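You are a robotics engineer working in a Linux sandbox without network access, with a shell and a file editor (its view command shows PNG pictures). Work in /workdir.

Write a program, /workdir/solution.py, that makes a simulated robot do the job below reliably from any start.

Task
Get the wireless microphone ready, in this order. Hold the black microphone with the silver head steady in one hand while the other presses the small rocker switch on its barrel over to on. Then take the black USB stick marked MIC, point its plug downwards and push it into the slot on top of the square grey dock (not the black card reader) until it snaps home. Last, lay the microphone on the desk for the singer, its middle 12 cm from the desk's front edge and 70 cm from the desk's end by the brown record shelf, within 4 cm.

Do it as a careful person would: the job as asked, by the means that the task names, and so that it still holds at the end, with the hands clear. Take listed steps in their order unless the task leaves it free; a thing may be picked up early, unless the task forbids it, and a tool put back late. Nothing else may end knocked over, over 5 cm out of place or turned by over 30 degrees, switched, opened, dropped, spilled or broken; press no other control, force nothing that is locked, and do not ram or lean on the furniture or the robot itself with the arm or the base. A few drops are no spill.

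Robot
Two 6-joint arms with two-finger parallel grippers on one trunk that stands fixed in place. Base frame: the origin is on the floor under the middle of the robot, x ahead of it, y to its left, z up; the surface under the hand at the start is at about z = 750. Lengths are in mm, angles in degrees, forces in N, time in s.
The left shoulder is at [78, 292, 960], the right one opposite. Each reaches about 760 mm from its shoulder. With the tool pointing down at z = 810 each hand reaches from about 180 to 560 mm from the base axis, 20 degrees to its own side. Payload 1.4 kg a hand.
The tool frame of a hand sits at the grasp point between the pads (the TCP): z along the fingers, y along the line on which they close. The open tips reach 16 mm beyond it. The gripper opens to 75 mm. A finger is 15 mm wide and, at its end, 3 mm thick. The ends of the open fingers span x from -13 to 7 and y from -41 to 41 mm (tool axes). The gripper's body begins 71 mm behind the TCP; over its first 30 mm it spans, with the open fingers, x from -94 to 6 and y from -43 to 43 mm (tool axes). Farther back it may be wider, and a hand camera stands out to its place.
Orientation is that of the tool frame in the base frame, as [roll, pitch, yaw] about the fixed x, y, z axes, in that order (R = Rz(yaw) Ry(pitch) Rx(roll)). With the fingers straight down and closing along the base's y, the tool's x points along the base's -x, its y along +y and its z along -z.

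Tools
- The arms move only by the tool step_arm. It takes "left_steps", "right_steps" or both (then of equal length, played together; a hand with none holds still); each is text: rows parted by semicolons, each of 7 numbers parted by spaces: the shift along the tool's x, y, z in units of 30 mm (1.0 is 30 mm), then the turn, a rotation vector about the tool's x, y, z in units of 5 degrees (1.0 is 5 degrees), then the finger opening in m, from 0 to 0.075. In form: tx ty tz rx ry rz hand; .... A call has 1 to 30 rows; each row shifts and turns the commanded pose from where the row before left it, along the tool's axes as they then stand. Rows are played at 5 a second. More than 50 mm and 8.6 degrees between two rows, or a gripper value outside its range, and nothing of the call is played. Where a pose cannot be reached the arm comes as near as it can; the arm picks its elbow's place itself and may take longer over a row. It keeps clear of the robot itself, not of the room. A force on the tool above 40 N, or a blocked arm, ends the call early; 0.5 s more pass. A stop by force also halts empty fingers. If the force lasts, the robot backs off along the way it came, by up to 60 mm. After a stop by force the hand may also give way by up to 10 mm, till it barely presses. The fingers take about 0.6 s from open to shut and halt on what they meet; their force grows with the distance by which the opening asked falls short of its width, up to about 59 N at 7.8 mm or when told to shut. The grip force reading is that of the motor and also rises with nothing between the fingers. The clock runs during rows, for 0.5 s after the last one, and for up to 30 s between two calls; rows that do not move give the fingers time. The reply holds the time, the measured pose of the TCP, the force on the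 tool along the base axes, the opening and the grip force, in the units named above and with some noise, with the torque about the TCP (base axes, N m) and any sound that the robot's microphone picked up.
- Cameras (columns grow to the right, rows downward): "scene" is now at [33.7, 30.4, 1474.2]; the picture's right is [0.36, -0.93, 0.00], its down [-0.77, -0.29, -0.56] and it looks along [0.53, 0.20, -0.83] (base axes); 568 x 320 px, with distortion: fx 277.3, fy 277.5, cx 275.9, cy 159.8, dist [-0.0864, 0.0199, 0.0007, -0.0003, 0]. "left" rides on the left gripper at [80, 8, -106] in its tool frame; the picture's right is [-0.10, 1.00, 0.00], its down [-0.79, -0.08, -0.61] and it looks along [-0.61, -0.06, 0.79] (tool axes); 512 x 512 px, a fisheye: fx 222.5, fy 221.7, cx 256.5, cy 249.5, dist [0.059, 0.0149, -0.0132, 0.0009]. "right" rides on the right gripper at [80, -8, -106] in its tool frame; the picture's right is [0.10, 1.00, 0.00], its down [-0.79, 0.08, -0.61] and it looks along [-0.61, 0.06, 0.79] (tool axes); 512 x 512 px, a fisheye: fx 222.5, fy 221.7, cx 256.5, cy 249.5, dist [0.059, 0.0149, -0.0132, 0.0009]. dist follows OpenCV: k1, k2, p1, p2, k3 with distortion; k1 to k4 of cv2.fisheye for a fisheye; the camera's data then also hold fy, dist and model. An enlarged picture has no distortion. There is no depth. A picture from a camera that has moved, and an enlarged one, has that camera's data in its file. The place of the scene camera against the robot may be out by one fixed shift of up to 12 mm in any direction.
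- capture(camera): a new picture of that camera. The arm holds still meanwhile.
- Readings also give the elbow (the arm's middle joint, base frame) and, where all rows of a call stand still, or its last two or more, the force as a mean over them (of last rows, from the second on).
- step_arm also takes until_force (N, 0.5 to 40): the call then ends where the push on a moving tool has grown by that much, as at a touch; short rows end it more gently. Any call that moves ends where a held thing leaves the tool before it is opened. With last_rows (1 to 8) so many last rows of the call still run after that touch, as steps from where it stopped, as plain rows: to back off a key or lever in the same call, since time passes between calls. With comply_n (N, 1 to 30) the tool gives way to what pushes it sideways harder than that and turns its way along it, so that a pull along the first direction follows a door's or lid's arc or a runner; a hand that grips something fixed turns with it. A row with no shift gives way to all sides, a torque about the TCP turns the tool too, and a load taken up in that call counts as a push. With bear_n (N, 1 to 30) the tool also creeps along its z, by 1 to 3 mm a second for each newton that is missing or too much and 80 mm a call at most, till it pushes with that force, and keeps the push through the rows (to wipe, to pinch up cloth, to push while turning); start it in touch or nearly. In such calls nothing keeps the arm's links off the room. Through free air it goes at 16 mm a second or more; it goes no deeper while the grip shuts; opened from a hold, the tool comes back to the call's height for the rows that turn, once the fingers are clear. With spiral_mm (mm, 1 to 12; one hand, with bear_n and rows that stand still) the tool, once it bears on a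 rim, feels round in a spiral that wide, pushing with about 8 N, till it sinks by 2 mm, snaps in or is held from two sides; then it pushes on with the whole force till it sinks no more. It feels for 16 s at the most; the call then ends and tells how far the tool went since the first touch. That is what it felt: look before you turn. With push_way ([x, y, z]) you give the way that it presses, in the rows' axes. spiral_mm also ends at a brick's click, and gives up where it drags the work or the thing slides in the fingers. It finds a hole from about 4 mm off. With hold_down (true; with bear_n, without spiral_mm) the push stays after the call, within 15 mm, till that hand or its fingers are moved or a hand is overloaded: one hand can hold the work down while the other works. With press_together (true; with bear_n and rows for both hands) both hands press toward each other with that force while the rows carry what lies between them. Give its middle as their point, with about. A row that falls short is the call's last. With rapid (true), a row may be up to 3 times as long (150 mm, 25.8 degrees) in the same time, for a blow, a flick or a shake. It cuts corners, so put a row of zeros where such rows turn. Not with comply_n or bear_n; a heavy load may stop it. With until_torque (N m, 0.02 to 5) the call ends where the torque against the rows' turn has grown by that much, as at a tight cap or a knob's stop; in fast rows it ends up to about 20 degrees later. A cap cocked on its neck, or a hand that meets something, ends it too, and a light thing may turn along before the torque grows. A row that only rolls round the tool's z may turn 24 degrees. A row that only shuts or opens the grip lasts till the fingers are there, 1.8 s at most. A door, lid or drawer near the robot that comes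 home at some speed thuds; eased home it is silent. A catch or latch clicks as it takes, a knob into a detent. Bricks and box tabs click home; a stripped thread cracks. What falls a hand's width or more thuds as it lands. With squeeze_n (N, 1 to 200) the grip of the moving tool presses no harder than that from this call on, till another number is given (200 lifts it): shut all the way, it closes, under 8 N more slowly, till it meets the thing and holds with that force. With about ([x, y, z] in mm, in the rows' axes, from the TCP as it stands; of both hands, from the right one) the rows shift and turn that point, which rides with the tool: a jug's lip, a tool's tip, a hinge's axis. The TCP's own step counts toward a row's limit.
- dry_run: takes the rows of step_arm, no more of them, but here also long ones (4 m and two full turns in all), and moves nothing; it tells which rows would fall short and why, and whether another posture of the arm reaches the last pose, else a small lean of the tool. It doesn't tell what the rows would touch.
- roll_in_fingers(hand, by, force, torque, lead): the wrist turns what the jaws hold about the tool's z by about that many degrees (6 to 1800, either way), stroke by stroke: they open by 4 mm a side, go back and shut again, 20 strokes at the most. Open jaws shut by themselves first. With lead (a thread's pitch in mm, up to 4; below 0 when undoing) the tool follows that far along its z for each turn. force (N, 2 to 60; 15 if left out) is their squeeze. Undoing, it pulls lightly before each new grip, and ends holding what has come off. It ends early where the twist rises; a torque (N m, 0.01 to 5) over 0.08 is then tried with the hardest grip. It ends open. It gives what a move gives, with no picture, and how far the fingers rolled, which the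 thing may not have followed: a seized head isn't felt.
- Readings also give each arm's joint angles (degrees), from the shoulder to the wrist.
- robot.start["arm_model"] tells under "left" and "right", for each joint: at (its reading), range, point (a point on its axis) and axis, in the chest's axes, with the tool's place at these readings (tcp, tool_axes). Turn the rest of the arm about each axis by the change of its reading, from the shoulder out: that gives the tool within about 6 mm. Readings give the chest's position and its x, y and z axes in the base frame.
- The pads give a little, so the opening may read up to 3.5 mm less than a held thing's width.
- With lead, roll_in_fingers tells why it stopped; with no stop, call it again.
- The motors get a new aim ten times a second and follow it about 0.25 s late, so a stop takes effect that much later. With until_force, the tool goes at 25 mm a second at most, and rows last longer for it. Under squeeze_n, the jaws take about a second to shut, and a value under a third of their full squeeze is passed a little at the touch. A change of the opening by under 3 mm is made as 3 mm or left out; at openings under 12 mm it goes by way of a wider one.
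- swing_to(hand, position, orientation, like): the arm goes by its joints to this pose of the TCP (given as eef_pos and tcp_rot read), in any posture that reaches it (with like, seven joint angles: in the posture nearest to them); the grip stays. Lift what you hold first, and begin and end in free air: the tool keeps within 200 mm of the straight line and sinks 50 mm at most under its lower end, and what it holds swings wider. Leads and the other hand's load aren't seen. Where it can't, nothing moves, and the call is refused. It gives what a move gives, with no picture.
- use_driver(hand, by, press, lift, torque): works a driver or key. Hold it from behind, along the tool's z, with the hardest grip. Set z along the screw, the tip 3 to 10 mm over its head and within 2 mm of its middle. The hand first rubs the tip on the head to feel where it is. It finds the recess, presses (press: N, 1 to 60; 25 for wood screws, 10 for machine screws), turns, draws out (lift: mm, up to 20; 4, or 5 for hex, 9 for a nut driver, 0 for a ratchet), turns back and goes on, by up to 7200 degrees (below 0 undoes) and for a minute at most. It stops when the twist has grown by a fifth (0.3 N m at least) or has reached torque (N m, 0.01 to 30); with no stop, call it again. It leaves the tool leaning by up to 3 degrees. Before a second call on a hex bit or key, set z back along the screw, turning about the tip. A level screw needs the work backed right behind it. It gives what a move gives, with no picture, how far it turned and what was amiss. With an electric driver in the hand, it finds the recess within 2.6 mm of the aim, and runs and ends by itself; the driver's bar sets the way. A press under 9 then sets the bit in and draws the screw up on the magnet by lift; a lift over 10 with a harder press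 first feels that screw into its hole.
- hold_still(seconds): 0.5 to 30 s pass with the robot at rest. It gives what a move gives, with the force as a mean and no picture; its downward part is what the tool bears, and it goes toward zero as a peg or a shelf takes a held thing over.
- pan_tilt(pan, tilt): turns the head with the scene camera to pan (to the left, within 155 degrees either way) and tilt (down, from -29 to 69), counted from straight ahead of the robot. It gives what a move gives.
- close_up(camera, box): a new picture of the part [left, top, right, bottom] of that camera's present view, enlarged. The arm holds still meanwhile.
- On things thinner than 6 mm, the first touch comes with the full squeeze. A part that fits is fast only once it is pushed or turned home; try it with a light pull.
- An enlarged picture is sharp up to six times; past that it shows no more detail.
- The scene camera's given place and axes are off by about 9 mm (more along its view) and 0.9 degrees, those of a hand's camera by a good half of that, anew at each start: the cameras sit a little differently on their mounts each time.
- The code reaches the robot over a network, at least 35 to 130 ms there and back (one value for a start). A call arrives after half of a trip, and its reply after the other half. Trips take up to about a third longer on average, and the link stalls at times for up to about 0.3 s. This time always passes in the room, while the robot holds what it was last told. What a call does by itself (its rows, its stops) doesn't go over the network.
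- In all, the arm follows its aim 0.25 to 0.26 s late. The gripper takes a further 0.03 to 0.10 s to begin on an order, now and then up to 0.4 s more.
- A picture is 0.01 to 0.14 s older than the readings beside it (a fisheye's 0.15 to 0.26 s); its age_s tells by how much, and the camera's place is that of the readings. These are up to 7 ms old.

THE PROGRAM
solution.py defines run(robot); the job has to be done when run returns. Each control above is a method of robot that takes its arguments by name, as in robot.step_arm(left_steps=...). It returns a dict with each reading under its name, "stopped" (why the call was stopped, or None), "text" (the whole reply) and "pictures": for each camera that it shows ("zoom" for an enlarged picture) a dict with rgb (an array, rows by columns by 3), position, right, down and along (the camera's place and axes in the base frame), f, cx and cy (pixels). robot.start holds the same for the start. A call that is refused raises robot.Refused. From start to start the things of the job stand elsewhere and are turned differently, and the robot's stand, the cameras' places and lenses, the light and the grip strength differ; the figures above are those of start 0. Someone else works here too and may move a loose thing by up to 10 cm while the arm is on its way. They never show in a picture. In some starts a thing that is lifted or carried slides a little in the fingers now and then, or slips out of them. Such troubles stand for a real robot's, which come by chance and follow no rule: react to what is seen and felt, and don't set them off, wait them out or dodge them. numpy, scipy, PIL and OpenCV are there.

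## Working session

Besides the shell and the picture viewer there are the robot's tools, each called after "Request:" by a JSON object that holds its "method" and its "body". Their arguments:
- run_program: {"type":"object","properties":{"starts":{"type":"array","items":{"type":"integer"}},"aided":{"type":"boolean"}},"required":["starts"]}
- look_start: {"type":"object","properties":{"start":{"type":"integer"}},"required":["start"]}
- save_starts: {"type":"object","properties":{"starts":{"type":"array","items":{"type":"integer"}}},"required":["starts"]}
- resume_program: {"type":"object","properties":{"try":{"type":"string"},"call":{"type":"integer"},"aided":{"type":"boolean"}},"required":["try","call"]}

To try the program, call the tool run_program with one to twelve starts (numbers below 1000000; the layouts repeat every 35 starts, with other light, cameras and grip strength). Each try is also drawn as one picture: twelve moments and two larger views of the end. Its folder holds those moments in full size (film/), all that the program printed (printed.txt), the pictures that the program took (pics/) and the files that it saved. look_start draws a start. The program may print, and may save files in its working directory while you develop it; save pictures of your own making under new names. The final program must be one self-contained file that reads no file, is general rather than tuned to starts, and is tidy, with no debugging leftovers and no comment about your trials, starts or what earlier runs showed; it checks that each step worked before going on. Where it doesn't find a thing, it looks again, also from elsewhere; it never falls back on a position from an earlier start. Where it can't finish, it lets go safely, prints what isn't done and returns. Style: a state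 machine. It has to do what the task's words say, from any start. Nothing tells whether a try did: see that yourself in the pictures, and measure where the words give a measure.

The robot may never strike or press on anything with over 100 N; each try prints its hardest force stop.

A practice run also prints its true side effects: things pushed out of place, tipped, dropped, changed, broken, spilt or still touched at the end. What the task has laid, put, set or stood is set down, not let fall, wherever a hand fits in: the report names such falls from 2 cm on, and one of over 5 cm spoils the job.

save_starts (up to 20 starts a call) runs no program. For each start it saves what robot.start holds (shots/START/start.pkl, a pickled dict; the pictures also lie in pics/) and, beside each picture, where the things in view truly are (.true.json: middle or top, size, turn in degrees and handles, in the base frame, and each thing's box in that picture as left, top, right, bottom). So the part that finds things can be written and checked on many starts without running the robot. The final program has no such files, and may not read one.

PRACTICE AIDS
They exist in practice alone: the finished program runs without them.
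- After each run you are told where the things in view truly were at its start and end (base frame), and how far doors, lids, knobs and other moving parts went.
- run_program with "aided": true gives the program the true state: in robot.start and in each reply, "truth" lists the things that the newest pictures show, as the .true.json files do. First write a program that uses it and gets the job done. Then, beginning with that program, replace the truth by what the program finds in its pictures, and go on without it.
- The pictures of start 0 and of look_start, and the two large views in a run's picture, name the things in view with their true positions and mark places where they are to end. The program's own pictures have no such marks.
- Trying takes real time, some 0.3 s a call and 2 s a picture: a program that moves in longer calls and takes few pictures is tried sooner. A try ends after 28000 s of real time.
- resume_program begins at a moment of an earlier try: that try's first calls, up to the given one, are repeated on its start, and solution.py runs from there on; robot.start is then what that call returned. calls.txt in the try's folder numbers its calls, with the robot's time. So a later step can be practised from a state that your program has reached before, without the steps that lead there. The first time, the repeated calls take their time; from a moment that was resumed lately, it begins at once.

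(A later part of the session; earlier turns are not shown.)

```bash
cd /workdir; cat src/p4*
```

```text
# ---------------------------------------------------------------- moving and looking

class Setback(Exception):
    """A step did not work out."""


class Thing:
    """Something of the job. Its place is where it lies, or where it lay before a hand took it."""

    def __init__(self, name, shape, body=None, place=None):
        self.name, self.shape, self.body, self.place = name, shape, body, place
        self.holder = None

    @property
    def landmarks(self):
        """The points that a picture of it should take in: those of its fitted parts that no fingers hide."""
        points = np.vstack([points for points, tone in self.shape.solids if tone])
        return np.maximum(points, -45) if self.holder else points

    @property
    def pose(self):
        return self.holder.pose @ self.holder.hold if self.holder else self.place

    def balls(self):
        return self.body.at(self.pose) if self.pose else Balls()

    def outline(self, doubt):
        """The shape to fit. Once its place is nearly known, edges count whatever is behind them."""
        if self.shape is DOCK and doubt < 30:
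            return DOCK_CLOSE
        return STICK_CLOSE if self.shape is STICK and doubt < 8 else self.shape


class Link:
    """The robot, with its newest readings."""

    def __init__(self, robot):
        self.robot, self.readings, self.sounds = robot, robot.start, ""

    def call(self, control, **arguments):
        try:
            reply = getattr(self.robot, control)(**arguments)
        except self.robot.Refused as refusal:
            raise Setback(f"{control} was refused: {refusal}") from refusal
        if "left_eef_pos" in reply:
            self.readings = reply
        self.sounds += " ".join(line for line in reply["text"].splitlines() if line.startswith("heard"))
        return reply

    def play(self, moves):
        """Leads each of these arms through its aims, all at the same time."""
        rows = {arm: arm.rows(aims) for arm, aims in moves.items()}
        count = max(map(len, rows.values()))
        rows = {arm.side + "_steps": own + arm.rows([arm.aim] * (count - len(own))) for arm, own in rows.items()}
        for first in range(0, count, 30):
            reply = self.call("step_arm", **{key: ";".join(own[first:first + 30]) for key, own in rows.items()})
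            if reply["stopped"] or "as far as the arm can" in reply["text"]:
                for arm in moves:
                    arm.aim, arm.astray = arm.reading, True
                raise Setback(f"a move fell short: {reply['stopped'] or 'out of reach'}")
        for arm in moves:
            if arm.thing and arm.opening < 3:
                raise Setback(f"the {arm.thing.name} has left the {arm.side} hand")

    def enlarge(self, camera, whole, points, margin):
        """An enlarged picture of points, with a margin (mm); whole is that camera's full view."""
        uv = whole.project((points[:, None] + margin * np.vstack([np.eye(3), -np.eye(3)])).reshape(-1, 3))
        size = np.array(whole.grey.shape[::-1])
        half = np.clip(np.ptp(uv, axis=0) / 2, size / 12, size / 4)
        middle = np.clip((uv.min(axis=0) + uv.max(axis=0)) / 2, half, size - half)
        while whole.model == "fisheye" and np.hypot(*(np.abs(middle - whole.centre) + half)) > 0.48 * size[0]:
            middle += 0.05 * (whole.centre - middle)  # the lens's rim cannot be enlarged
        box = [int(edge) for edge in (*(middle - half), *(middle + half))]
        return self.call("close_up", camera=camera, box=box)["pictures"]["zoom"]


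FINGER_POINT = np.array([(x, y, z) for z, ends, thickness in ((16, (5.8, -5.5), 2.6), (-9.9, (6.2, -27.3), 6.8))
                         for x in ends for y in (0.1, thickness)])
FINGER_ROOT = np.vstack([FINGER_POINT[4:] + 0.7 * UP, [(x, y, -68) for x in (8, -88) for y in (0, 30)]])
FINGER = np.vstack([FINGER_POINT, FINGER_ROOT])


def pair(corners, opening):
    """A part of a finger, on both fingers."""
    return [(corners + [0, opening / 2, 0]) * [1, sign, 1] for sign in (-1, 1)]


class Arm:
    """One arm. Its readings are off by a shift and a turn, which each sight of a known thing measures anew."""

    def __init__(self, link, side):
        self.link, self.side = link, side
        self.view = View(link.readings["pictures"][side], self.reading.inv())
        self.shift, self.turn = np.zeros(3), np.zeros(3)
        self.lens_shift = None
        self.aim, self.astray, self.asked_opening = self.reading, True, 75.0
        self.way, self.lead = np.zeros(6), np.zeros(6)
        self.thing = self.hold = self.grip = None

    @property
    def reading(self):
        angles = Rotation.from_euler("xyz", self.link.readings[self.side + "_tcp_rot"], degrees=True)
        return Pose(self.link.readings[self.side + "_eef_pos"], angles.as_matrix())

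    @property
    def pose(self):
        return self.reading.moved(self.shift, self.turn)

    @property
    def opening(self):
        return self.link.readings[self.side + "_opening"]

    def joints(self, pose=None):
        """The joint angles as they read now, or as they will read in a pose."""
        joints = joints_for(self.side, self.reading if pose is None else pose.moved(-self.shift, -self.turn))
        if joints is None:
            raise Setback(f"the {self.side} arm cannot reach that far")
        return joints

    def pose_at(self, joints):
        return tool_at(self.side, joints).moved(self.shift, self.turn)

    def balls(self):
        return hand_body(self.opening).at(self.pose)

    def take(self, thing):
        """The pads have centred the thing and squared it to them. The grip stays as taken, the hold as last seen."""
        hold = self.pose.inv() @ thing.pose
        axis, kept = (hold.R[:, 0], AHEAD + UP) if thing.shape is MIC else (hold.R[:, np.abs(hold.R[1]).argmax()], LEFT)
        self.hold = self.grip = hold.moved(-hold.p * LEFT, np.degrees(np.cross(axis, unit(axis * kept))))
        self.thing, thing.holder = thing, self

    def release(self, opening):
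        if self.thing and self.thing.holder is self:
            self.thing.holder = None
        self.thing = None
        self.fingers(opening)

    def forget_bearings(self):
        self.shift, self.turn = np.zeros(3), np.zeros(3)

    def rows(self, aims):
        """The rows that lead through these aims."""
        rows = []
        for goal in aims:
            for aim in self.aim.line_to(goal, 48, 8.3):
                shift, by = self.aim.way_to(aim)
                numbers = (*(shift @ self.aim.R / 30), *(by @ self.aim.R / 5), self.asked_opening / 1000)
                rows.append(" ".join(f"{number:.5f}" for number in numbers))
                self.aim = aim
        return rows

    def send(self, aims):
        """Rows count from the commanded pose. While that is unknown, as after a stop, a swing on the spot sets it first."""
        if self.astray:
            place, angles, joints = (self.link.readings[self.side + name] for name in ("_eef_pos", "_tcp_rot", "_joint angles"))
            here = self.reading
            with suppress(Setback):
                self.link.call("swing_to", hand=self.side, position=list(place), orientation=list(angles), like=list(joints))
                self.aim, self.astray = here, False
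        self.link.play({self: aims})

    def push(self, point, force):
        """By how much the soft joints' aims must lead to press with a force at a point of the tool."""
        return levers(self.side, self.joints(), point) @ force / STIFFNESS

    def burden(self, joints):
        """The same to carry the microphone."""
        loaded = self.thing and self.thing.shape is MIC
        return levers(self.side, joints, self.hold @ MIC_BALANCE) @ UP * MIC_WEIGHT / STIFFNESS if loaded else np.zeros(6)

    def follow(self, route, pushes=None):
        """Goes through joint angles, one set a row. Each joint's aim leads by its friction, by what it has lacked and by
        its share of the load and of a push."""
        aims, last = [], self.joints()
        for joints, push in zip(route, pushes or [0] * len(route)):
            moving = np.abs(joints - last) > FRICTION / 4
            self.way, last = np.where(moving, np.sign(joints - last), self.way), np.where(moving, joints, last)
            aim = joints + FRICTION * self.way + self.lead + self.burden(joints) + push
            aims.append(tool_at(self.side, np.clip(aim, JOINT_LOW - 8 * np.eye(6)[2], JOINT_HIGH)))
        self.send(aims + aims[-1:] * (1 if pushes else 2))

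    def learn(self, joints):
        """Adds to the lead of the joints that have stopped short of these angles."""
        miss = joints - self.joints()
        most = np.array([0.2, 0.8, 0.8, 2.4, 2.4, 1.2])
        self.lead = np.clip(self.lead + 0.7 * np.clip(miss, -2, 2) * (miss * self.way > 0), -most, most)

    def move(self, goal, step=15.0, within=4.0, tries=4):
        """In a straight line, with corrections till the fingertips are that near their place."""
        for attempt in range(tries):
            if attempt:
                self.learn(self.joints(goal))
            self.follow([self.joints(pose) for pose in self.pose.line_to(goal, step)])
            miss = np.linalg.norm(self.pose @ TIP - goal @ TIP)
            if miss < within:
                break
        if miss > 35:
            raise Setback(f"the {self.side} hand does not get where it is sent")

    def relax(self):
        """Puts each joint's aim in the middle of its friction."""
        self.way[:] = 0
        self.follow([self.joints()])

    def nudge(self, point, shift):
        """Moves a point of the tool a little with the light joints. The aim is only shifted, as turns come in coarse
        steps; the shoulder's share of that is lost in its friction."""
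        joints, light = self.joints(), [0, 2, 3]
        change, arms = np.zeros(6), levers(self.side, joints, point)[light]
        change[light] = np.linalg.solve(arms @ arms.T + 0.3 * np.eye(3), arms @ shift)  # damped: elbow and wrist can line up
        change /= max(1, np.abs(change).max() / 2)
        way = np.where(np.abs(change) > FRICTION / 8, np.sign(change), self.way)
        change += 0.8 * FRICTION * (way - self.way)
        change[1], self.way = -change[2] - change[3], way
        self.send([self.aim.moved(change @ levers(self.side, joints, WRIST))] * 2)

    def trim(self, point, place, within, tries=8):
        """Brings a point of the tool the last millimetres to its place."""
        for _ in range(tries):
            miss = place - self.pose @ point
            if np.linalg.norm(miss * [1, 1, 0.4]) < within:
                break
            self.nudge(point, 0.8 * miss)

    def touch_down(self, goal):
        """Comes to a pose at the desk by way of a light touch, which tells the true height."""
        lowest = min(-12, DESK - 7 - (goal @ TIP)[2])
        self.follow([self.joints(goal.moved(height * UP)) for height in np.arange(12, lowest, -3)])
        self.relax()
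        height = (self.pose @ [TIP, HEEL])[:, 2].min() - DESK
        if height > 22:
            raise Setback(f"the {self.side} hand has met something above the desk")
        say("touch", round(height, 1))
        self.shift[2] -= height
        if np.linalg.norm(self.pose @ TIP - goal @ TIP) < 10:
            self.trim(TIP, goal @ TIP, 1.2, tries=4)
        if np.linalg.norm(self.pose @ TIP - goal @ TIP) > 4:
            self.move(goal, step=3, within=2.5)

    def travel(self, goal, obstacles):
        """By the joints, in an arch as high as the obstacles ask. An empty hand wants the more room the farther it is
        from the ends of its way; a held thing stays low."""
        first, last = self.joints(), self.joints(goal)
        self.lead = np.zeros(6)
        body = hand_body(self.opening) + Balls(TIP[None], np.array([8.0]))
        if self.thing:
            body += self.thing.body.at(self.hold)

        def room(pose):
            return min(body.at(pose).gap(obstacles), body.at(pose).height())

        def spare(pose):
            wanted = [tight - 3 + (0 if self.thing else np.linalg.norm(pose.p - end) / 6) for end, tight in ends]
            return room(pose) - min(40, *wanted)

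        routes, ends = [], [(pose.p, room(pose)) for pose in (self.pose, goal)]
        count = 4 + int(max(np.abs(last - first).max() / 6, self.pose.gap_to(goal)[0] / (16 if self.thing else 30)))
        for arch in (0, 3, 6, 10, 15, 22):
            route = [first + (last - first) * s - np.eye(6)[1] * arch * min(1, 4 * s, 4 - 4 * s)
                     for s in np.linspace(0, 1, count + 1)[1:]]
            routes.append((min(spare(self.pose_at(joints)) for joints in route), -arch, route))
            if routes[-1][0] >= 0:
                break
        lacking, _, route = max(routes)
        say("travel", self.side, _, round(lacking), [round(tight) for _, tight in ends])
        if lacking < -45:
            raise Setback(f"the {self.side} hand has no free way")
        self.follow(route)
        if self.pose.gap_to(goal)[0] > 6:
            self.move(goal)

    def fingers(self, opening):
        self.asked_opening = opening
        self.send([self.aim] * 5)

    def look(self, points, margin):
        """An enlarged picture of the points, from the hand as it is believed to stand."""
        picture = self.link.enlarge(self.side, self.view, self.pose.inv() @ points, margin)
        return View(picture, self.pose @ Pose(np.zeros(3) if self.lens_shift is None else self.lens_shift) @ self.reading.inv())

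    def covers(self):
        """What the fingers and the thing in them hide."""
        held = [self.thing.pose @ points for points, _ in self.thing.shape.solids] if self.thing else []
        return [self.pose @ points for points in pair(FINGER, self.opening)] + held

    def fingertips(self):
        """The fingers' points, as a thing to look at."""
        parts = (FINGER_POINT, DARK), (FINGER_ROOT, None)
        shape = Shape([(points, tone) for part, tone in parts for points in pair(part, self.opening)])
        return Thing(self.side + " fingers", shape, place=self.pose)

    def camera_error(self):
        """How well the open fingers are seen, and how far the camera then sits from its given place."""
        seen, score = self.behold(self.fingertips(), 12, 0.4)
        return score, TIP - self.pose.inv() @ (seen @ TIP)

    def adopt(self, seen, believed):
        """Puts the difference between a thing as seen and as believed down to the arm's readings."""
        self.shift, self.turn = self.reading.way_to(believed @ seen.inv() @ self.pose)

    def behold(self, thing, doubt, twist, covers=(), faint=False):
        """Where a thing is seen that is within doubt (mm) and about twist (degrees) of where it is believed to be; and
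        how well it fits."""
        self.link.call("hold_still", seconds=0.5)
        shape, holder = thing.outline(doubt), thing.holder
        if holder and holder is not self:
            fingers = [(holder.hold.inv() @ points, None) for points in pair(FINGER, holder.opening)]
            shape = Shape(shape.solids + fingers, shape.marks)
        view = self.look(thing.pose @ thing.landmarks, 12 + doubt)
        if faint or shape is DOCK_CLOSE:
            view.boost(thing.pose.p)
        axes = np.array([0.05 if thing.shape is MIC else 1, 1, 1])
        seen, score = locate(view, shape, thing.pose, (*[doubt / 3] * 3, *(twist * axes)), doubt, covers)
        if score < 0.65 and doubt < 30:
            wider = 2 * twist + (0 if thing.holder else 2)
            farther, fit = locate(view, shape, thing.pose, (*[doubt / 3 + 4] * 3, *(wider * axes)), doubt + 12, covers)
            seen, score = (farther, fit) if fit > max(score + 0.15, 0.6) else (seen, score)
        return seen, score

    def observe(self, thing, doubt, twist, covers=()):
        seen, score = self.behold(thing, doubt, twist, covers)
        if score < (0.66 if doubt > 30 else 0.35):
            raise Setback(f"the {self.side} hand does not see the {thing.name} where it should be")
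        return seen

    def sight(self, thing, doubt, twist):
        """Takes the arm's bearings from a thing."""
        self.adopt(self.observe(thing, doubt, twist, self.covers()), thing.pose)

    def guide(self, other, doubt):
        """Gives the other arm its bearings against the stick in this hand: each camera looks at the other hand's part.
        A look tells places across its line of sight best, and turns about it. False if neither look has found anything."""
        aside = (self.pose.inv() @ (other.pose @ LENS))[1]
        hiding = [(self.hold.inv() @ finger, None) for finger in pair(FINGER, self.opening) if np.sign(finger[0, 1]) * aside > 40]
        stick = Thing("stick", Shape(STICK_CLOSE.solids + hiding), place=self.thing.pose)
        known = np.zeros((2, 3, 3))
        for viewer, least in ((other, 0.84), (self, 0.7)):
            if viewer is other:
                seen, fit = other.behold(stick, doubt, 2 + doubt / 15, other.covers(), faint=True)
            else:
                fingers, fit = self.behold(other.fingertips(), doubt, 2 + doubt / 10, self.covers())
                seen = other.pose @ fingers.inv() @ stick.pose
            if fit > least and (not known.any() or stick.pose.gap_to(seen)[0] < doubt + 3):
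                line = unit(stick.pose.p - viewer.pose @ LENS)
                told = np.array([np.eye(3) - 0.9 * np.outer(line, line), np.outer(line, line) + 0.15 * np.eye(3)])
                known += told
                change = np.linalg.solve(known, told @ np.array(stick.pose.way_to(seen))[..., None])[..., 0]
                other.adopt(stick.pose.moved(*change), stick.pose)
                doubt = min(doubt, 16)
        say("guide", other.shift, other.turn)
        return known.any()

    def gauge_hold(self, doubt):
        """Finds how the thing sits in the fingers, between which it can slide and pivot."""
        twist = 0.4 + 0.7 * doubt * np.abs(self.hold.R[1])
        self.hold = self.pose.inv() @ self.observe(self.thing, doubt, twist, self.covers()[:2])
```

```bash
cd /workdir; cat src/p5*
```

```text
# ---------------------------------------------------------------- choosing poses

SINGERS_PLACE = np.array([700.0, 120.0, 0.0])  # from the desk's corner by the shelf
SHADE = 280  # how far ahead the robot's own shadow lies on the desk
PARKED = {side: leaning(-UP, -AHEAD, 0, np.zeros(3), np.array(place))
          for side, place in (("left", (250, 470, 1030)), ("right", (230, -500, 1030)))}


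def optimise(merit, low, high, draws=250):
    """The values between low and high with the best merit, by random draws that close in; and that merit."""
    dice = np.random.default_rng(0)
    low, high = np.array(low, float), np.array(high, float)
    best, top = None, -np.inf
    for width, count in ((None, draws), (0.25, 150), (0.1, 150), (0.04, 150)):
        for _ in range(count):
            values = np.clip(dice.normal(best, width * (high - low)), low, high) if width else dice.uniform(low, high)
            value = merit(*values)
            if value > top:
                best, top = values, value
    return best, top


def backdrop(lens, points, desk, obstacles):
    """How far the lines of sight past these points keep from all that is not bare, lit desk."""
    sight = unit(points - lens)
    behind = points + sight * ((DESK - points[:, 2]) / np.minimum(sight[:, 2], -0.3))[:, None]
    lines = np.linspace(points, behind, 5)[1:].reshape(-1, 3)
    return min(Balls(lines, np.zeros(len(lines))).gap(obstacles), desk.margin(behind).min(), behind[:, 0].min() - SHADE,
               300 * (-sight[:, 2].max() - 0.45))


def plan_gauging(side, swing, desk, obstacles):
    """Where a hand's camera has the bare desk behind the open fingers."""
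    fingers = np.array([(0, y, z) for y in (-40, 40) for z in (16, -10)])

    def tool(x, y):
        place = np.array([x, y, DESK + 70])
        return leaning(-UP, heading(bearing(SHOULDERS[side] - place) + swing), 0, TIP, place)

    def merit(x, y):
        pose = tool(x, y)
        return min(3 * room_for(side, 66, obstacles, pose), backdrop(pose @ LENS, pose @ fingers, desk, obstacles))

    return tool(*optimise(merit, (280, -300), (560, 300))[0])


def mic_grip(lean, along):
    """The tool across the barrel and leant toward its tail, with the tips below the axis."""
    return leaning(-UP, -AHEAD, lean, TIP, np.array([along + lean / 3, 0, -14.0]))


def neck_grip(lean):
    """The same between the switch and the head, and so shallow that the hand can tilt about the barrel."""
    return leaning(-UP, -AHEAD, lean, TIP, np.array([-3 + lean / 5, 0, -8 - lean / 10]))


def lifted(mic):
    """Just off the desk; the head is held higher, as it sags."""
    return mic.moved(40 * UP, -8 * np.cross(UP, mic.R[:, 0]))


def plan_rest(thing, obstacles):
    """A place near a thing's own with room to lay it down."""
    places = [thing.place.moved((x, y, 0)) for x in range(-30, 31, 10) for y in range(-30, 31, 10)]
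    return max(places, key=lambda place: min(thing.body.at(place).gap(obstacles), 25) - thing.place.gap_to(place)[0] / 4)


def plan_laying(mic, grip, place, desk, obstacles):
    """How the microphone is best turned at a place."""

    def laid(yaw):
        return mic.moved((place - mic.p) * [1, 1, 0], yaw * UP)

    def merit(yaw):
        body = MIC_BODY.at(laid(yaw))
        room = min(room_for("left", 60, obstacles, laid(yaw) @ grip.inv()), body.gap(obstacles), desk.margin(body.centres).min())
        return min(room, 20) - abs(yaw) / 20

    return laid(max(range(-60, 91, 5), key=merit))


def plan_press(mic, hold, desk, obstacles):
    """Where the left hand offers the microphone, and the right hand's pose on the end of its switch."""
    left, right = hand_body(32).at(hold.inv()), hand_body(3)

    def poses(x, y, yaw, roll, twist, tilt, lean):
        offered = lifted(mic.moved((x, y, 0), yaw * UP) @ Pose(R=turn((roll - roll_of(mic)) * AHEAD)))
        return offered, offered @ Pose(PRESS_POINT, turn(tilt * LEFT)) @ leaning(-UP, heading(twist - 90), lean, FINGER_END, np.zeros(3))

    def merit(*values):
        offered, tool = poses(*values)
        reach = min(slack("left", offered @ hold.inv()), slack("right", tool, tool.moved(60 * UP)))
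        if reach < 0:
            return reach - 100
        body = MIC_BODY.at(offered)
        way = body + MIC_BODY.at(mic.line_to(offered, np.hypot(*values[:2]) / 1.9 + 1, 90)[0])
        room = min(reach, left.at(offered).gap(right.at(tool)) + 1, right.at(tool).gap(obstacles), left.at(offered).height(),
                   way.gap(obstacles) + 15 - min(5, MIC_BODY.at(mic).gap(obstacles)), desk.margin(body.centres).min())
        behind = body.at(Pose(40 * unit(offered.p - tool @ LENS))).gap(obstacles)
        return min(room, 16) + min(behind, 15) / 5 - np.sum(np.abs(values) / (80, 80, 20, 10, 10, 8, 3))

    return poses(*optimise(merit, (-200, -200, -35, -20, -30, 0, -8), (80, 80, 35, 25, 30, 45, 30), 800)[0])


SEATED = Pose(15 * UP, np.column_stack([-UP, -AHEAD, LEFT]))  # the stick in the dock
PLUG = 27 * AHEAD
PAD = np.array([-3.0, 0.0, 11.5])
STAND_OFF = 45  # from where the right hand closes in on the offered stick
STEEP = 55  # the least lean at which a hand that points along the stick can take it off the desk


def tail_grip(side, lean):
    """The tool on the stick's tail, pointing to the plug and leant toward the side that a roll would turn up."""
    return Pose(R=turn(-side * AHEAD)) @ leaning(AHEAD, UP, lean, PAD, np.array([-13.0, 0, 0]))


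def desk_grip(roll, camera, lean, along):
    """The tool across the stick as it lies, with its camera toward the plug (+1) or the tail (-1)."""
    low = 9.5 if roll % 180 else 4.5
    grip = leaning(-UP, camera * AHEAD, lean, TIP, np.array([along, 0, -low]))
    return Pose(R=turn(-roll * AHEAD)) @ grip.moved(max(0.0, -low - (grip @ HEEL)[2]) * UP)


def room_for(side, opening, obstacles, tool, lift=70):
    """The least of the joints' slack and the hand's clearances, at a pose and above it."""
    reach = slack(side, tool, tool.moved(lift * UP))
    if reach < 0:
        return reach - 100
    hand = hand_body(opening).at(tool)
    return min(reach, hand.gap(obstacles), hand.height() + 12)


CORNERS = [(x, y, 0) for x in (-1, 1) for y in (-1, 1)]
HALF_CORNERS = [(x, y / 2, 0) for x, y, _ in CORNERS]  # less tilt across the slot, where room is short


def entering(corner, share, plug):
    """The stick with its plug at a place on the dock, tipped by a share of the tilt that makes a corner of the plug lead."""
    R = turn(np.cross(UP, corner) * 14 * share) @ SEATED.R
    return Pose(plug - R @ PLUG, R)


def upright(plug):
    return entering(CORNERS[0], 0, plug)


def corner_room(dock, corner, grip, obstacles):
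    """The room for the right hand while this corner leads; its camera has to look down on the dock."""
    tool = entering(corner, 1, 0 * UP) @ grip
    return min(room_for("right", 20, obstacles, dock @ tool, 15), ((tool @ LENS)[2] - 25) / 2)


def plan_corner(dock, hold, drift, tried, obstacles):
    """The corner that is to lead. The arm drags the plug more surely away from its shoulder; but the dock is dragged
    along, and should not drift farther."""
    wanted = (2 * heading(bearing(dock.p - SHOULDERS["right"])) - drift / 6) @ dock.R
    rooms = {corner: corner_room(dock, corner, hold.inv(), obstacles) for corner in CORNERS}
    if max(rooms.values()) < 5:
        rooms.update({corner: corner_room(dock, corner, hold.inv(), obstacles) for corner in HALF_CORNERS})
    roomy = [corner for corner, room in rooms.items() if room >= min(5, max(rooms.values()))]
    return max(roomy, key=lambda corner: min(rooms[corner], 8) + wanted @ corner - 1.5 * tried.count(corner))


def plan_insertion(dock, obstacles, up):
    """For each side of the stick, the right hand's best lean toward it, best first. The side that is up is taken
    straight off the desk."""
    plans = []
    for side in (0, 90, 180, -90):
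        for lean in (STEEP,) if side == up else range(20, 56, 5):
            grip = tail_grip(side, lean)
            tipped = max(corner_room(dock, corner, grip, obstacles) for corner in CORNERS)
            room = min(room_for("right", 20, obstacles, dock @ SEATED @ grip, 60), tipped + 2)
            plans.append((min(room, 20) - abs(lean - 30) / 4, side, lean))
    return sorted(plans, reverse=True)


def plan_handover(left_grip, right_grip, desk, obstacles):
    """Where the left hand offers the stick to the right one."""
    left, right = hand_body(20).at(left_grip), hand_body(54).at(right_grip)
    hands = left + right + right.at(Pose(-STAND_OFF * right_grip.R[:, 2])) + STICK_BODY
    tips = np.array([(0, y, z) for y in (-30, 30) for z in (16, -STAND_OFF)])

    def offered(x, y, height, yaw, pitch, roll):
        return flat((x, y, DESK + height), yaw) @ Pose(R=turn(pitch * LEFT) @ turn(roll * AHEAD))

    def merit(*values):
        stick = offered(*values)
        tool = stick @ right_grip
        reach = min(slack("left", stick @ left_grip), slack("right", tool, tool.moved(-STAND_OFF * tool.R[:, 2])))
        if reach < 0:
            return reach - 100
        body = hands.at(stick)
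        room = min(reach, body.gap(obstacles) - 10, body.height() - 5, desk.margin(stick.p) / 3)
        sight = backdrop(stick @ left_grip @ LENS, tool @ tips, desk, obstacles)
        return min(room, 10) + min(room, 20) / 3 + min(sight, 25) / 3 - values[2] / 20

    return offered(*optimise(merit, (300, -150, 25, -30, 0, -60), (500, 100, 110, 130, 75, 60), 1500)[0])


def plan_waiting(hold, desk, obstacles):
    """Where the right hand holds the stick low over the desk, well to the right of what the head has to see."""

    def tool(x, y, lean):
        plug = np.array([x, y, DESK + 45])
        return leaning(-UP, heading(bearing(SHOULDERS["right"] - plug)), lean, hold @ PLUG, plug)

    def merit(x, y, lean):
        pose = tool(x, y, lean)
        room = min(room_for("right", 20, obstacles, pose), STICK_BODY.at(pose @ hold).gap(obstacles) - 15, desk.margin(pose.p) - 50)
        return min(room, 12) - max(y + 280, 0) / 15 - x / 100

    return tool(*optimise(merit, (290, -400, 0), (460, -100, 35))[0])


def plan_putting_down(near, hold, desk, obstacles):
    """The right hand, leant as far as the desk lets it, with the plug or its fingers on the desk."""

    def tool(x, y, yaw):
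        pose = leaning(-UP, heading(yaw), -38, HEEL, np.array([x, y, DESK]))
        return pose.moved(max(0.0, DESK - 4 - (pose @ hold @ PLUG)[2]) * UP)

    def merit(*values):
        pose = tool(*values)
        stick = pose @ hold
        room = min(room_for("right", 40, obstacles, pose), STICK_BODY.at(stick).gap(obstacles) - 20, desk.margin(stick.p) - 50)
        return min(room, 10) - near.gap_to(stick)[0] / 40

    return tool(*optimise(merit, (260, -350, -90), (520, 50, 150), 500)[0])


def plan_move(stick, side, grip, wanted, desk, obstacles):
    """Where one hand should lay the stick for a wanted (side, grip) to take it; and the room that this leaves."""

    def laid(x, y, yaw):
        return stick_lying((x, y), yaw, round(roll_of(stick) / 90) * 90)

    def merit(*values):
        pose = laid(*values)
        room = min(room_for(side, 40, obstacles, pose @ grip), room_for(wanted[0], 40, obstacles, pose @ wanted[1]),
                   STICK_BODY.at(pose).gap(obstacles) - 20, desk.margin(pose.p) - 50)
        return min(room, 18) - np.dot(stick.gap_to(pose), (1 / 40, 1 / 30))

    values, top = optimise(merit, (*(stick.p[:2] - 200), -180), (*(stick.p[:2] + 200), 180), 800)
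    return top, laid(*values)
```

```bash
cd /workdir; sed -n 1,300p src/p6*
```

```text
# ---------------------------------------------------------------- the job

HEAD_POSES = (3, 54), (-10, 50), (14, 58)
PRESS_AIMS = (0, 0.5), (3, 0), (-1, 2), (1.5, -1.5)  # along and across the switch
PRESSING_GAP = 3  # if the lower fingertip misses the end of the switch, the other one lands on it
LEAST_LIKENESS, SURE_LIKENESS = 0.7, 0.82
MOST_ROLL, STROKE = 30, 36  # how far the left hand can tilt with the microphone, in the air and on the desk
MOST_SETBACKS = 12


class Job:
    """The state machine: each state is a method that does its step, checks it and names the next state."""

    def __init__(self, robot):
        self.link = Link(robot)
        self.left, self.right = Arm(self.link, "left"), Arm(self.link, "right")
        self.mic = Thing("microphone", MIC, MIC_BODY)
        self.stick = Thing("MIC stick", STICK, STICK_BODY)
        self.dock = Thing("dock", DOCK, DOCK_BODY)
        self.desk = self.goal = self.right_grip = self.press = self.dock_home = None
        self.clutter, self.corners, self.homes, self.strays = Balls(), [], {}, []
        self.switched = self.waiting = self.plugged = self.laid = False
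        self.setbacks = self.blind_looks = self.roll = self.rollings = self.presses = 0
        self.levelings = self.tidyings = self.layings = 0
        self.laying_bias = np.zeros(3)

    # ---- helpers

    def obstacles(self, *but):
        """All that is in the way, but for these things and arms and what the arms hold."""
        but += tuple(arm.thing for arm in but if isinstance(arm, Arm))
        parts = [part for part in (self.mic, self.stick, self.dock, self.left, self.right) if part not in but]
        return sum((part.balls() for part in parts), self.clutter + CHEST)

    def park(self, arm):
        if arm.reading.gap_to(PARKED[arm.side])[0] > 20:
            arm.travel(PARKED[arm.side].moved(arm.shift, arm.turn), self.obstacles(arm))

    def retreat(self, arm):
        """Takes an empty hand out of whatever it was doing."""
        arm.lead[:] = 0
        if arm.pose.p[2] < DESK + 200:
            with suppress(Setback):
                if arm.opening > 3:
                    arm.fingers(max(arm.asked_opening, min(arm.opening + 25, 75)))
                arm.move(arm.pose.moved(-30 * arm.pose.R[:, 2] + 35 * UP), within=20, tries=2)
        arm.forget_bearings()
        with suppress(Setback):
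            self.park(arm)

    def find(self, thing, finder, whole, places, margin):
        """Looks closely at one place after the other; gives the view that shows the thing."""
        best, shown = LEAST_LIKENESS, None
        for place in places:
            view = View(self.link.enlarge("scene", whole, place[None], margin))
            pose, score = finder(view, place)
            say("find", thing.name, place, round(score, 2), pose and (pose.p, round(bearing(pose.R[:, 0])), round(roll_of(pose))))
            if score > best:
                thing.place, best, shown = pose, score, view
            if best > SURE_LIKENESS:
                break
        if not shown:
            self.blind_looks += 1
            raise Setback(f"the {thing.name} is not in sight")
        return shown

    def find_strays(self, whole, desk):
        """Notes where the coloured sticks around the dock lie, as its cord can drag them. Gives those that have moved,
        each with its home."""
        strays = []
        for colour, place in zip(("red", "green", "blue"), desk.coloured(self.dock.place.p)):
            pose, score = find_coloured_stick(View(self.link.enlarge("scene", whole, place[None], 40)), place)
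            say("coloured", colour, place, round(score, 2), pose.p, round(bearing(pose.R[:, 0])))
            if score > LEAST_LIKENESS and not self.plugged:
                self.homes[colour] = pose
            elif score > 0.55 and self.plugged and colour in self.homes:
                shift, by = pose.gap_to(self.homes[colour])
                if 45 < shift < 90 or 27 < by < 153 and shift < 90:
                    strays.append((Thing(colour + " stick", COLOURED_STICK, STICK_BODY, pose), self.homes[colour]))
        return strays

    def pick(self, arm, thing, grip, opening, widths, height=30):
        goal = thing.pose @ grip
        arm.asked_opening = opening
        arm.travel(goal.moved((height + 45) * UP), self.obstacles(arm))
        arm.sight(thing, 50, 4)
        arm.move(goal.moved(height * UP), tries=2)
        arm.sight(thing, 12, 1)
        arm.move(goal.moved(18 * UP), step=10, tries=2)
        arm.touch_down(goal)
        say("touched", arm.shift, arm.turn, arm.pose @ TIP - goal @ TIP)
        arm.fingers(0)
        if not widths[0] < arm.opening < widths[1]:
            raise Setback(f"the {arm.side} hand has missed the {thing.name}")
        arm.take(thing)

    def set_down(self, arm, place, opening):
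        """The desk takes the weight before the fingers open, and they open a little at first: round things roll."""
        goal = place @ arm.grip.inv()
        arm.move(goal.moved(10 * UP), step=6, tries=2)
        arm.move(goal, step=3, within=3, tries=2)
        resting = arm.joints(goal)
        arm.send([tool_at(arm.side, resting + share * (arm.lead + arm.burden(resting))) for share in np.linspace(1, 0, 5)])
        arm.way[:] = arm.lead[:] = 0
        arm.thing.place = place
        arm.release(arm.opening + 4)
        arm.fingers(opening)
        arm.move(arm.pose.moved(70 * UP), within=15)

    def carry(self, arm, stick, place, opening):
        arm.move(arm.pose.moved(15 * UP), step=8, within=6)
        arm.travel(place.moved(15 * UP) @ arm.grip.inv(), self.obstacles(arm))
        self.set_down(arm, place, opening)
        self.park(arm)

    def put_back(self, arm):
        place = plan_rest(arm.thing, self.obstacles(arm))
        raised = (lifted(place) if arm.thing is self.mic else place).moved(12 * UP)
        arm.move(arm.pose.moved(12 * UP), step=6, tries=1)
        arm.travel(raised @ arm.grip.inv(), self.obstacles(arm))
        self.set_down(arm, place, 60 if arm.thing is self.mic else 40)
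        self.park(arm)

    def put_stick_down(self):
        """From the grip on its tail: the plug meets the desk first, and the stick pivots flat."""
        right, stick = self.right, self.stick
        tool = plan_putting_down(stick.place, right.hold, self.desk, self.obstacles(right))
        right.travel(tool.moved(35 * UP), self.obstacles(right))
        right.grip = right.hold
        self.set_down(right, tool @ right.hold, 40)
        right.forget_bearings()
        self.park(right)

    def see_switch(self, doubt, twist, span):
        """The right hand takes its bearings from the held microphone, which can pivot in the pads, and from its switch.
        Tells how well the switch fits as off and as on."""
        left, right, mic = self.left, self.right, self.mic
        seen = right.observe(mic, doubt, twist, right.covers())
        left.hold = Pose(PAD, turn(mic.pose.way_to(seen)[1] @ left.pose.R * LEFT)) @ Pose(-PAD) @ left.hold
        right.adopt(seen, mic.pose)
        view = right.look((mic.pose @ (SWITCH - 8 * UP))[None], 30)
        view.boost(mic.pose @ SWITCH)
        (off, off_fit), (on, on_fit) = (find_switch(view, mic.pose, state, right.covers(), span) for state in (SWITCH_OFF, SWITCH_ON))
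        if max(on_fit, off_fit) > (0.66 if span else 0.55):
            seen = on if on_fit > off_fit else off
            left.hold = left.hold @ Pose(R=turn(roll_of(mic.pose.inv() @ seen) * AHEAD))
            right.shift += mic.pose @ SWITCH - seen @ SWITCH
        return off_fit, on_fit

    def over_switch(self, height):
        aside = PRESS_AIMS[self.presses % len(PRESS_AIMS)]
        return self.press.moved(self.mic.pose @ (PRESS_POINT + (*aside, height)) - self.press @ FINGER_END)

    def plug_in_dock(self):
        return self.dock.pose.inv() @ (self.stick.pose @ PLUG)

    def bear_down(self, steps):
        """Leads the stick through poses on the dock, each with a push into it; a more upright one, if the dock lies aslant."""
        right = self.right
        push = right.push(right.hold @ PLUG, -unit(self.dock.pose.R[:, 2] + UP))
        right.follow([right.joints(self.dock.pose @ stick @ right.hold.inv()) for stick, _ in steps], [force * push for _, force in steps])
        say("plug", self.plug_in_dock(), SEATED.way_to(self.dock.pose.inv() @ self.stick.pose)[1], right.shift)

    def see_plug(self, doubt=8, twist=1):
        """Where the plug is against the slot. The light dock gives way to it, so any change is put down to the dock."""
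        self.dock.place = self.right.observe(self.dock, doubt, twist, self.right.covers())
        say("seen", self.plug_in_dock())
        return self.plug_in_dock()

    def see_depth(self):
        """How deep the upright plug is. The camera then looks too flatly at the dock to tell how that is turned."""
        axes = self.dock.place.R
        depth = -self.see_plug(12, 1.5)[2]
        self.dock.place = Pose(self.dock.place.p, axes)
        return depth

    # ---- states

    def clear_hands(self):
        for arm in (self.right, self.left):
            if arm.pose.p[2] < DESK + 200:
                arm.move(arm.pose.moved((-30, 0, 70)), within=20)
            self.park(arm)
        return self.survey

    def survey(self):
        pan, tilt = HEAD_POSES[self.blind_looks % len(HEAD_POSES)]
        self.link.call("pan_tilt", pan=pan, tilt=tilt)
        self.link.call("hold_still", seconds=0.6)
        whole = View(self.link.call("capture", camera="scene")["pictures"]["scene"])
        desk = Desk(whole, self.desk and self.desk.corner)
        if not self.right.thing:
            view = self.find(self.mic, find_mic, whole, desk.spots(180, 34, 3, self.mic.place), 100)
            self.roll = switch_roll(view, self.mic.place)
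            say("roll", self.roll)
            if not self.desk:
                self.goal = desk.corner @ (SINGERS_PLACE * magnification(view, self.mic.place))
                say("scale", magnification(view, self.mic.place))
        if not self.plugged:
            self.find(self.dock, find_dock, whole, desk.spots(70, 70, 7, self.dock.place, grey=True), 70)
        if self.right.thing:
            return self.aim_stick
        if not self.plugged:
            self.find(self.stick, find_stick, whole, desk.spots(50, 18, 8, self.stick.place), 40)
        due = self.tidyings < 3 and not self.layings if self.plugged else not self.desk
        self.strays = self.find_strays(whole, desk) if due else []
        self.desk, self.clutter = desk, desk.clutter(self.mic.balls() + self.dock.balls() + self.stick.balls())
        say("goal", self.goal)
        if self.plugged:
            return self.lay_back if self.strays else self.check_place
        if not self.switched:
            return self.gauge_cameras
        return self.level_dock if self.dock.pose.R[2, 2] < 0.97 and self.levelings < 2 else self.take_stick

    def gauge_cameras(self):
        for arm in (self.right, self.left):
            if arm.lens_shift is None:
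                errors, arm.asked_opening = [], 66
                for swing in (0, 35, -35):
                    arm.travel(plan_gauging(arm.side, swing, self.desk, self.obstacles(arm)), self.obstacles(arm))
                    errors.append(arm.camera_error())
                    if errors[-1][0] > 0.85:
                        break
                _, arm.lens_shift = max(errors, key=lambda error: error[0])
                self.park(arm)
        return self.roll_mic if abs(self.roll) > MOST_ROLL and self.rollings < 6 else self.take_mic

    def take_mic(self):
        left, mic, obstacles = self.left, self.mic, self.obstacles(self.mic, self.left)
        along, best_lean, widths = (-15, 15, (29, 39)) if self.plugged else (-53, 45, (29.5, 33.4))  # the barrel tapers
        grips = [(room_for("left", 60, obstacles, mic.pose @ mic_grip(lean, along)), lean) for lean in (45, 30, 15, 0)]
        room, lean = max(grips, key=lambda item: min(item[0], 10) - abs(item[1] - best_lean) / 30)
        say("mic grips", grips)
        if room < 0:
            raise Setback("the left hand does not reach the microphone")
        self.pick(left, mic, mic_grip(lean, along), 60, widths, 65)
        left.move(lifted(mic.place) @ left.grip.inv(), step=6, tries=3)
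        return self.lay_mic if self.plugged else self.offer_mic

    def roll_mic(self):
        """A microphone that has slipped can lie with its switch turned away. The hand tilts to and fro about the barrel,
        shut one way and loose the other: let free, it would roll off."""
        left, mic, obstacles = self.left, self.mic, self.obstacles(self.mic, self.left)

        def tilted(angle, grip):
            return mic.place @ Pose(R=turn(angle * AHEAD)) @ grip

        grip = neck_grip(max((0, 15, 30, 45), key=lambda lean: min(12, *(
            room_for("left", 60, obstacles, tilted(angle, neck_grip(lean))) for angle in (0, STROKE))) - lean / 15))
        self.pick(left, mic, grip, 60, (31, 41), 65)
        loose, strokes = left.opening + 5, int(abs(self.roll) / STROKE) + 1
        roll = -self.roll / strokes
        self.rollings += 1
        left.release(0)
        for outward in (True, False) * strokes:
            shut = outward == (roll > 0)
            left.fingers(0 if shut else loose)
            if left.opening < 28:
                raise Setback("the left hand has lost the microphone")
            shares = np.linspace(0, 1, 8)[1:]
            left.follow([left.joints(tilted(abs(roll) * (share if outward else 1 - share), grip).moved(shut * 30 * share * (1 - share) * UP))
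                         for share in shares])
            left.move(tilted(abs(roll) * outward, grip), step=3, within=2.5, tries=2)
            tr(self, f"stroke {outward} {shut}")
        left.fingers(loose)
        left.fingers(60)
        left.move(left.pose.moved(70 * UP), within=15)
        self.park(left)
        return self.survey

    def offer_mic(self):
        left, right = self.left, self.right
        left.hold = left.grip @ Pose(R=turn(np.clip(self.roll, -MOST_ROLL, MOST_ROLL) * AHEAD))
        offered, self.press = plan_press(self.mic.place, left.hold, self.desk, self.obstacles(left, right))
        left.move(offered @ left.hold.inv(), step=12, tries=3)
        left.relax()
        right.asked_opening = PRESSING_GAP
        right.travel(self.press.moved(60 * UP), self.obstacles(right))
        right.sight(self.mic, 70, 5)
        off_fit, on_fit = self.see_switch(25, 3, 32)
        self.switched = on_fit > max(off_fit + 0.2, LEAST_LIKENESS)
        return self.return_mic if self.switched else self.press_switch

    def press_switch(self):
        left, right = self.left, self.right
        for doubt, height, span in ((20, 25, 24), (10, 9, 0)):
            right.move(self.over_switch(height), step=6, tries=3)
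            self.see_switch(doubt, doubt / 8, span)
        right.trim(FINGER_END, self.over_switch(6) @ FINGER_END, 1.2, tries=4)
        say("tip", self.mic.pose.inv() @ (right.pose @ FINGER_END) - PRESS_POINT)
        self.link.sounds = ""
        right.follow([right.joints(self.over_switch(height)) for height in (4, 2, 0, -1)])
        holding, touching = joints_for("left", left.aim), joints_for("right", right.aim)

        def squeeze(*pushes):
            """Both hands share the push. It goes into the switch and toward its end, which both help to tip it."""
            forces = [self.mic.pose.R @ (along, 0, -into) for into, along in pushes]
            self.link.play({right: [tool_at("right", touching + right.push(FINGER_END, force)) for force in forces],
```

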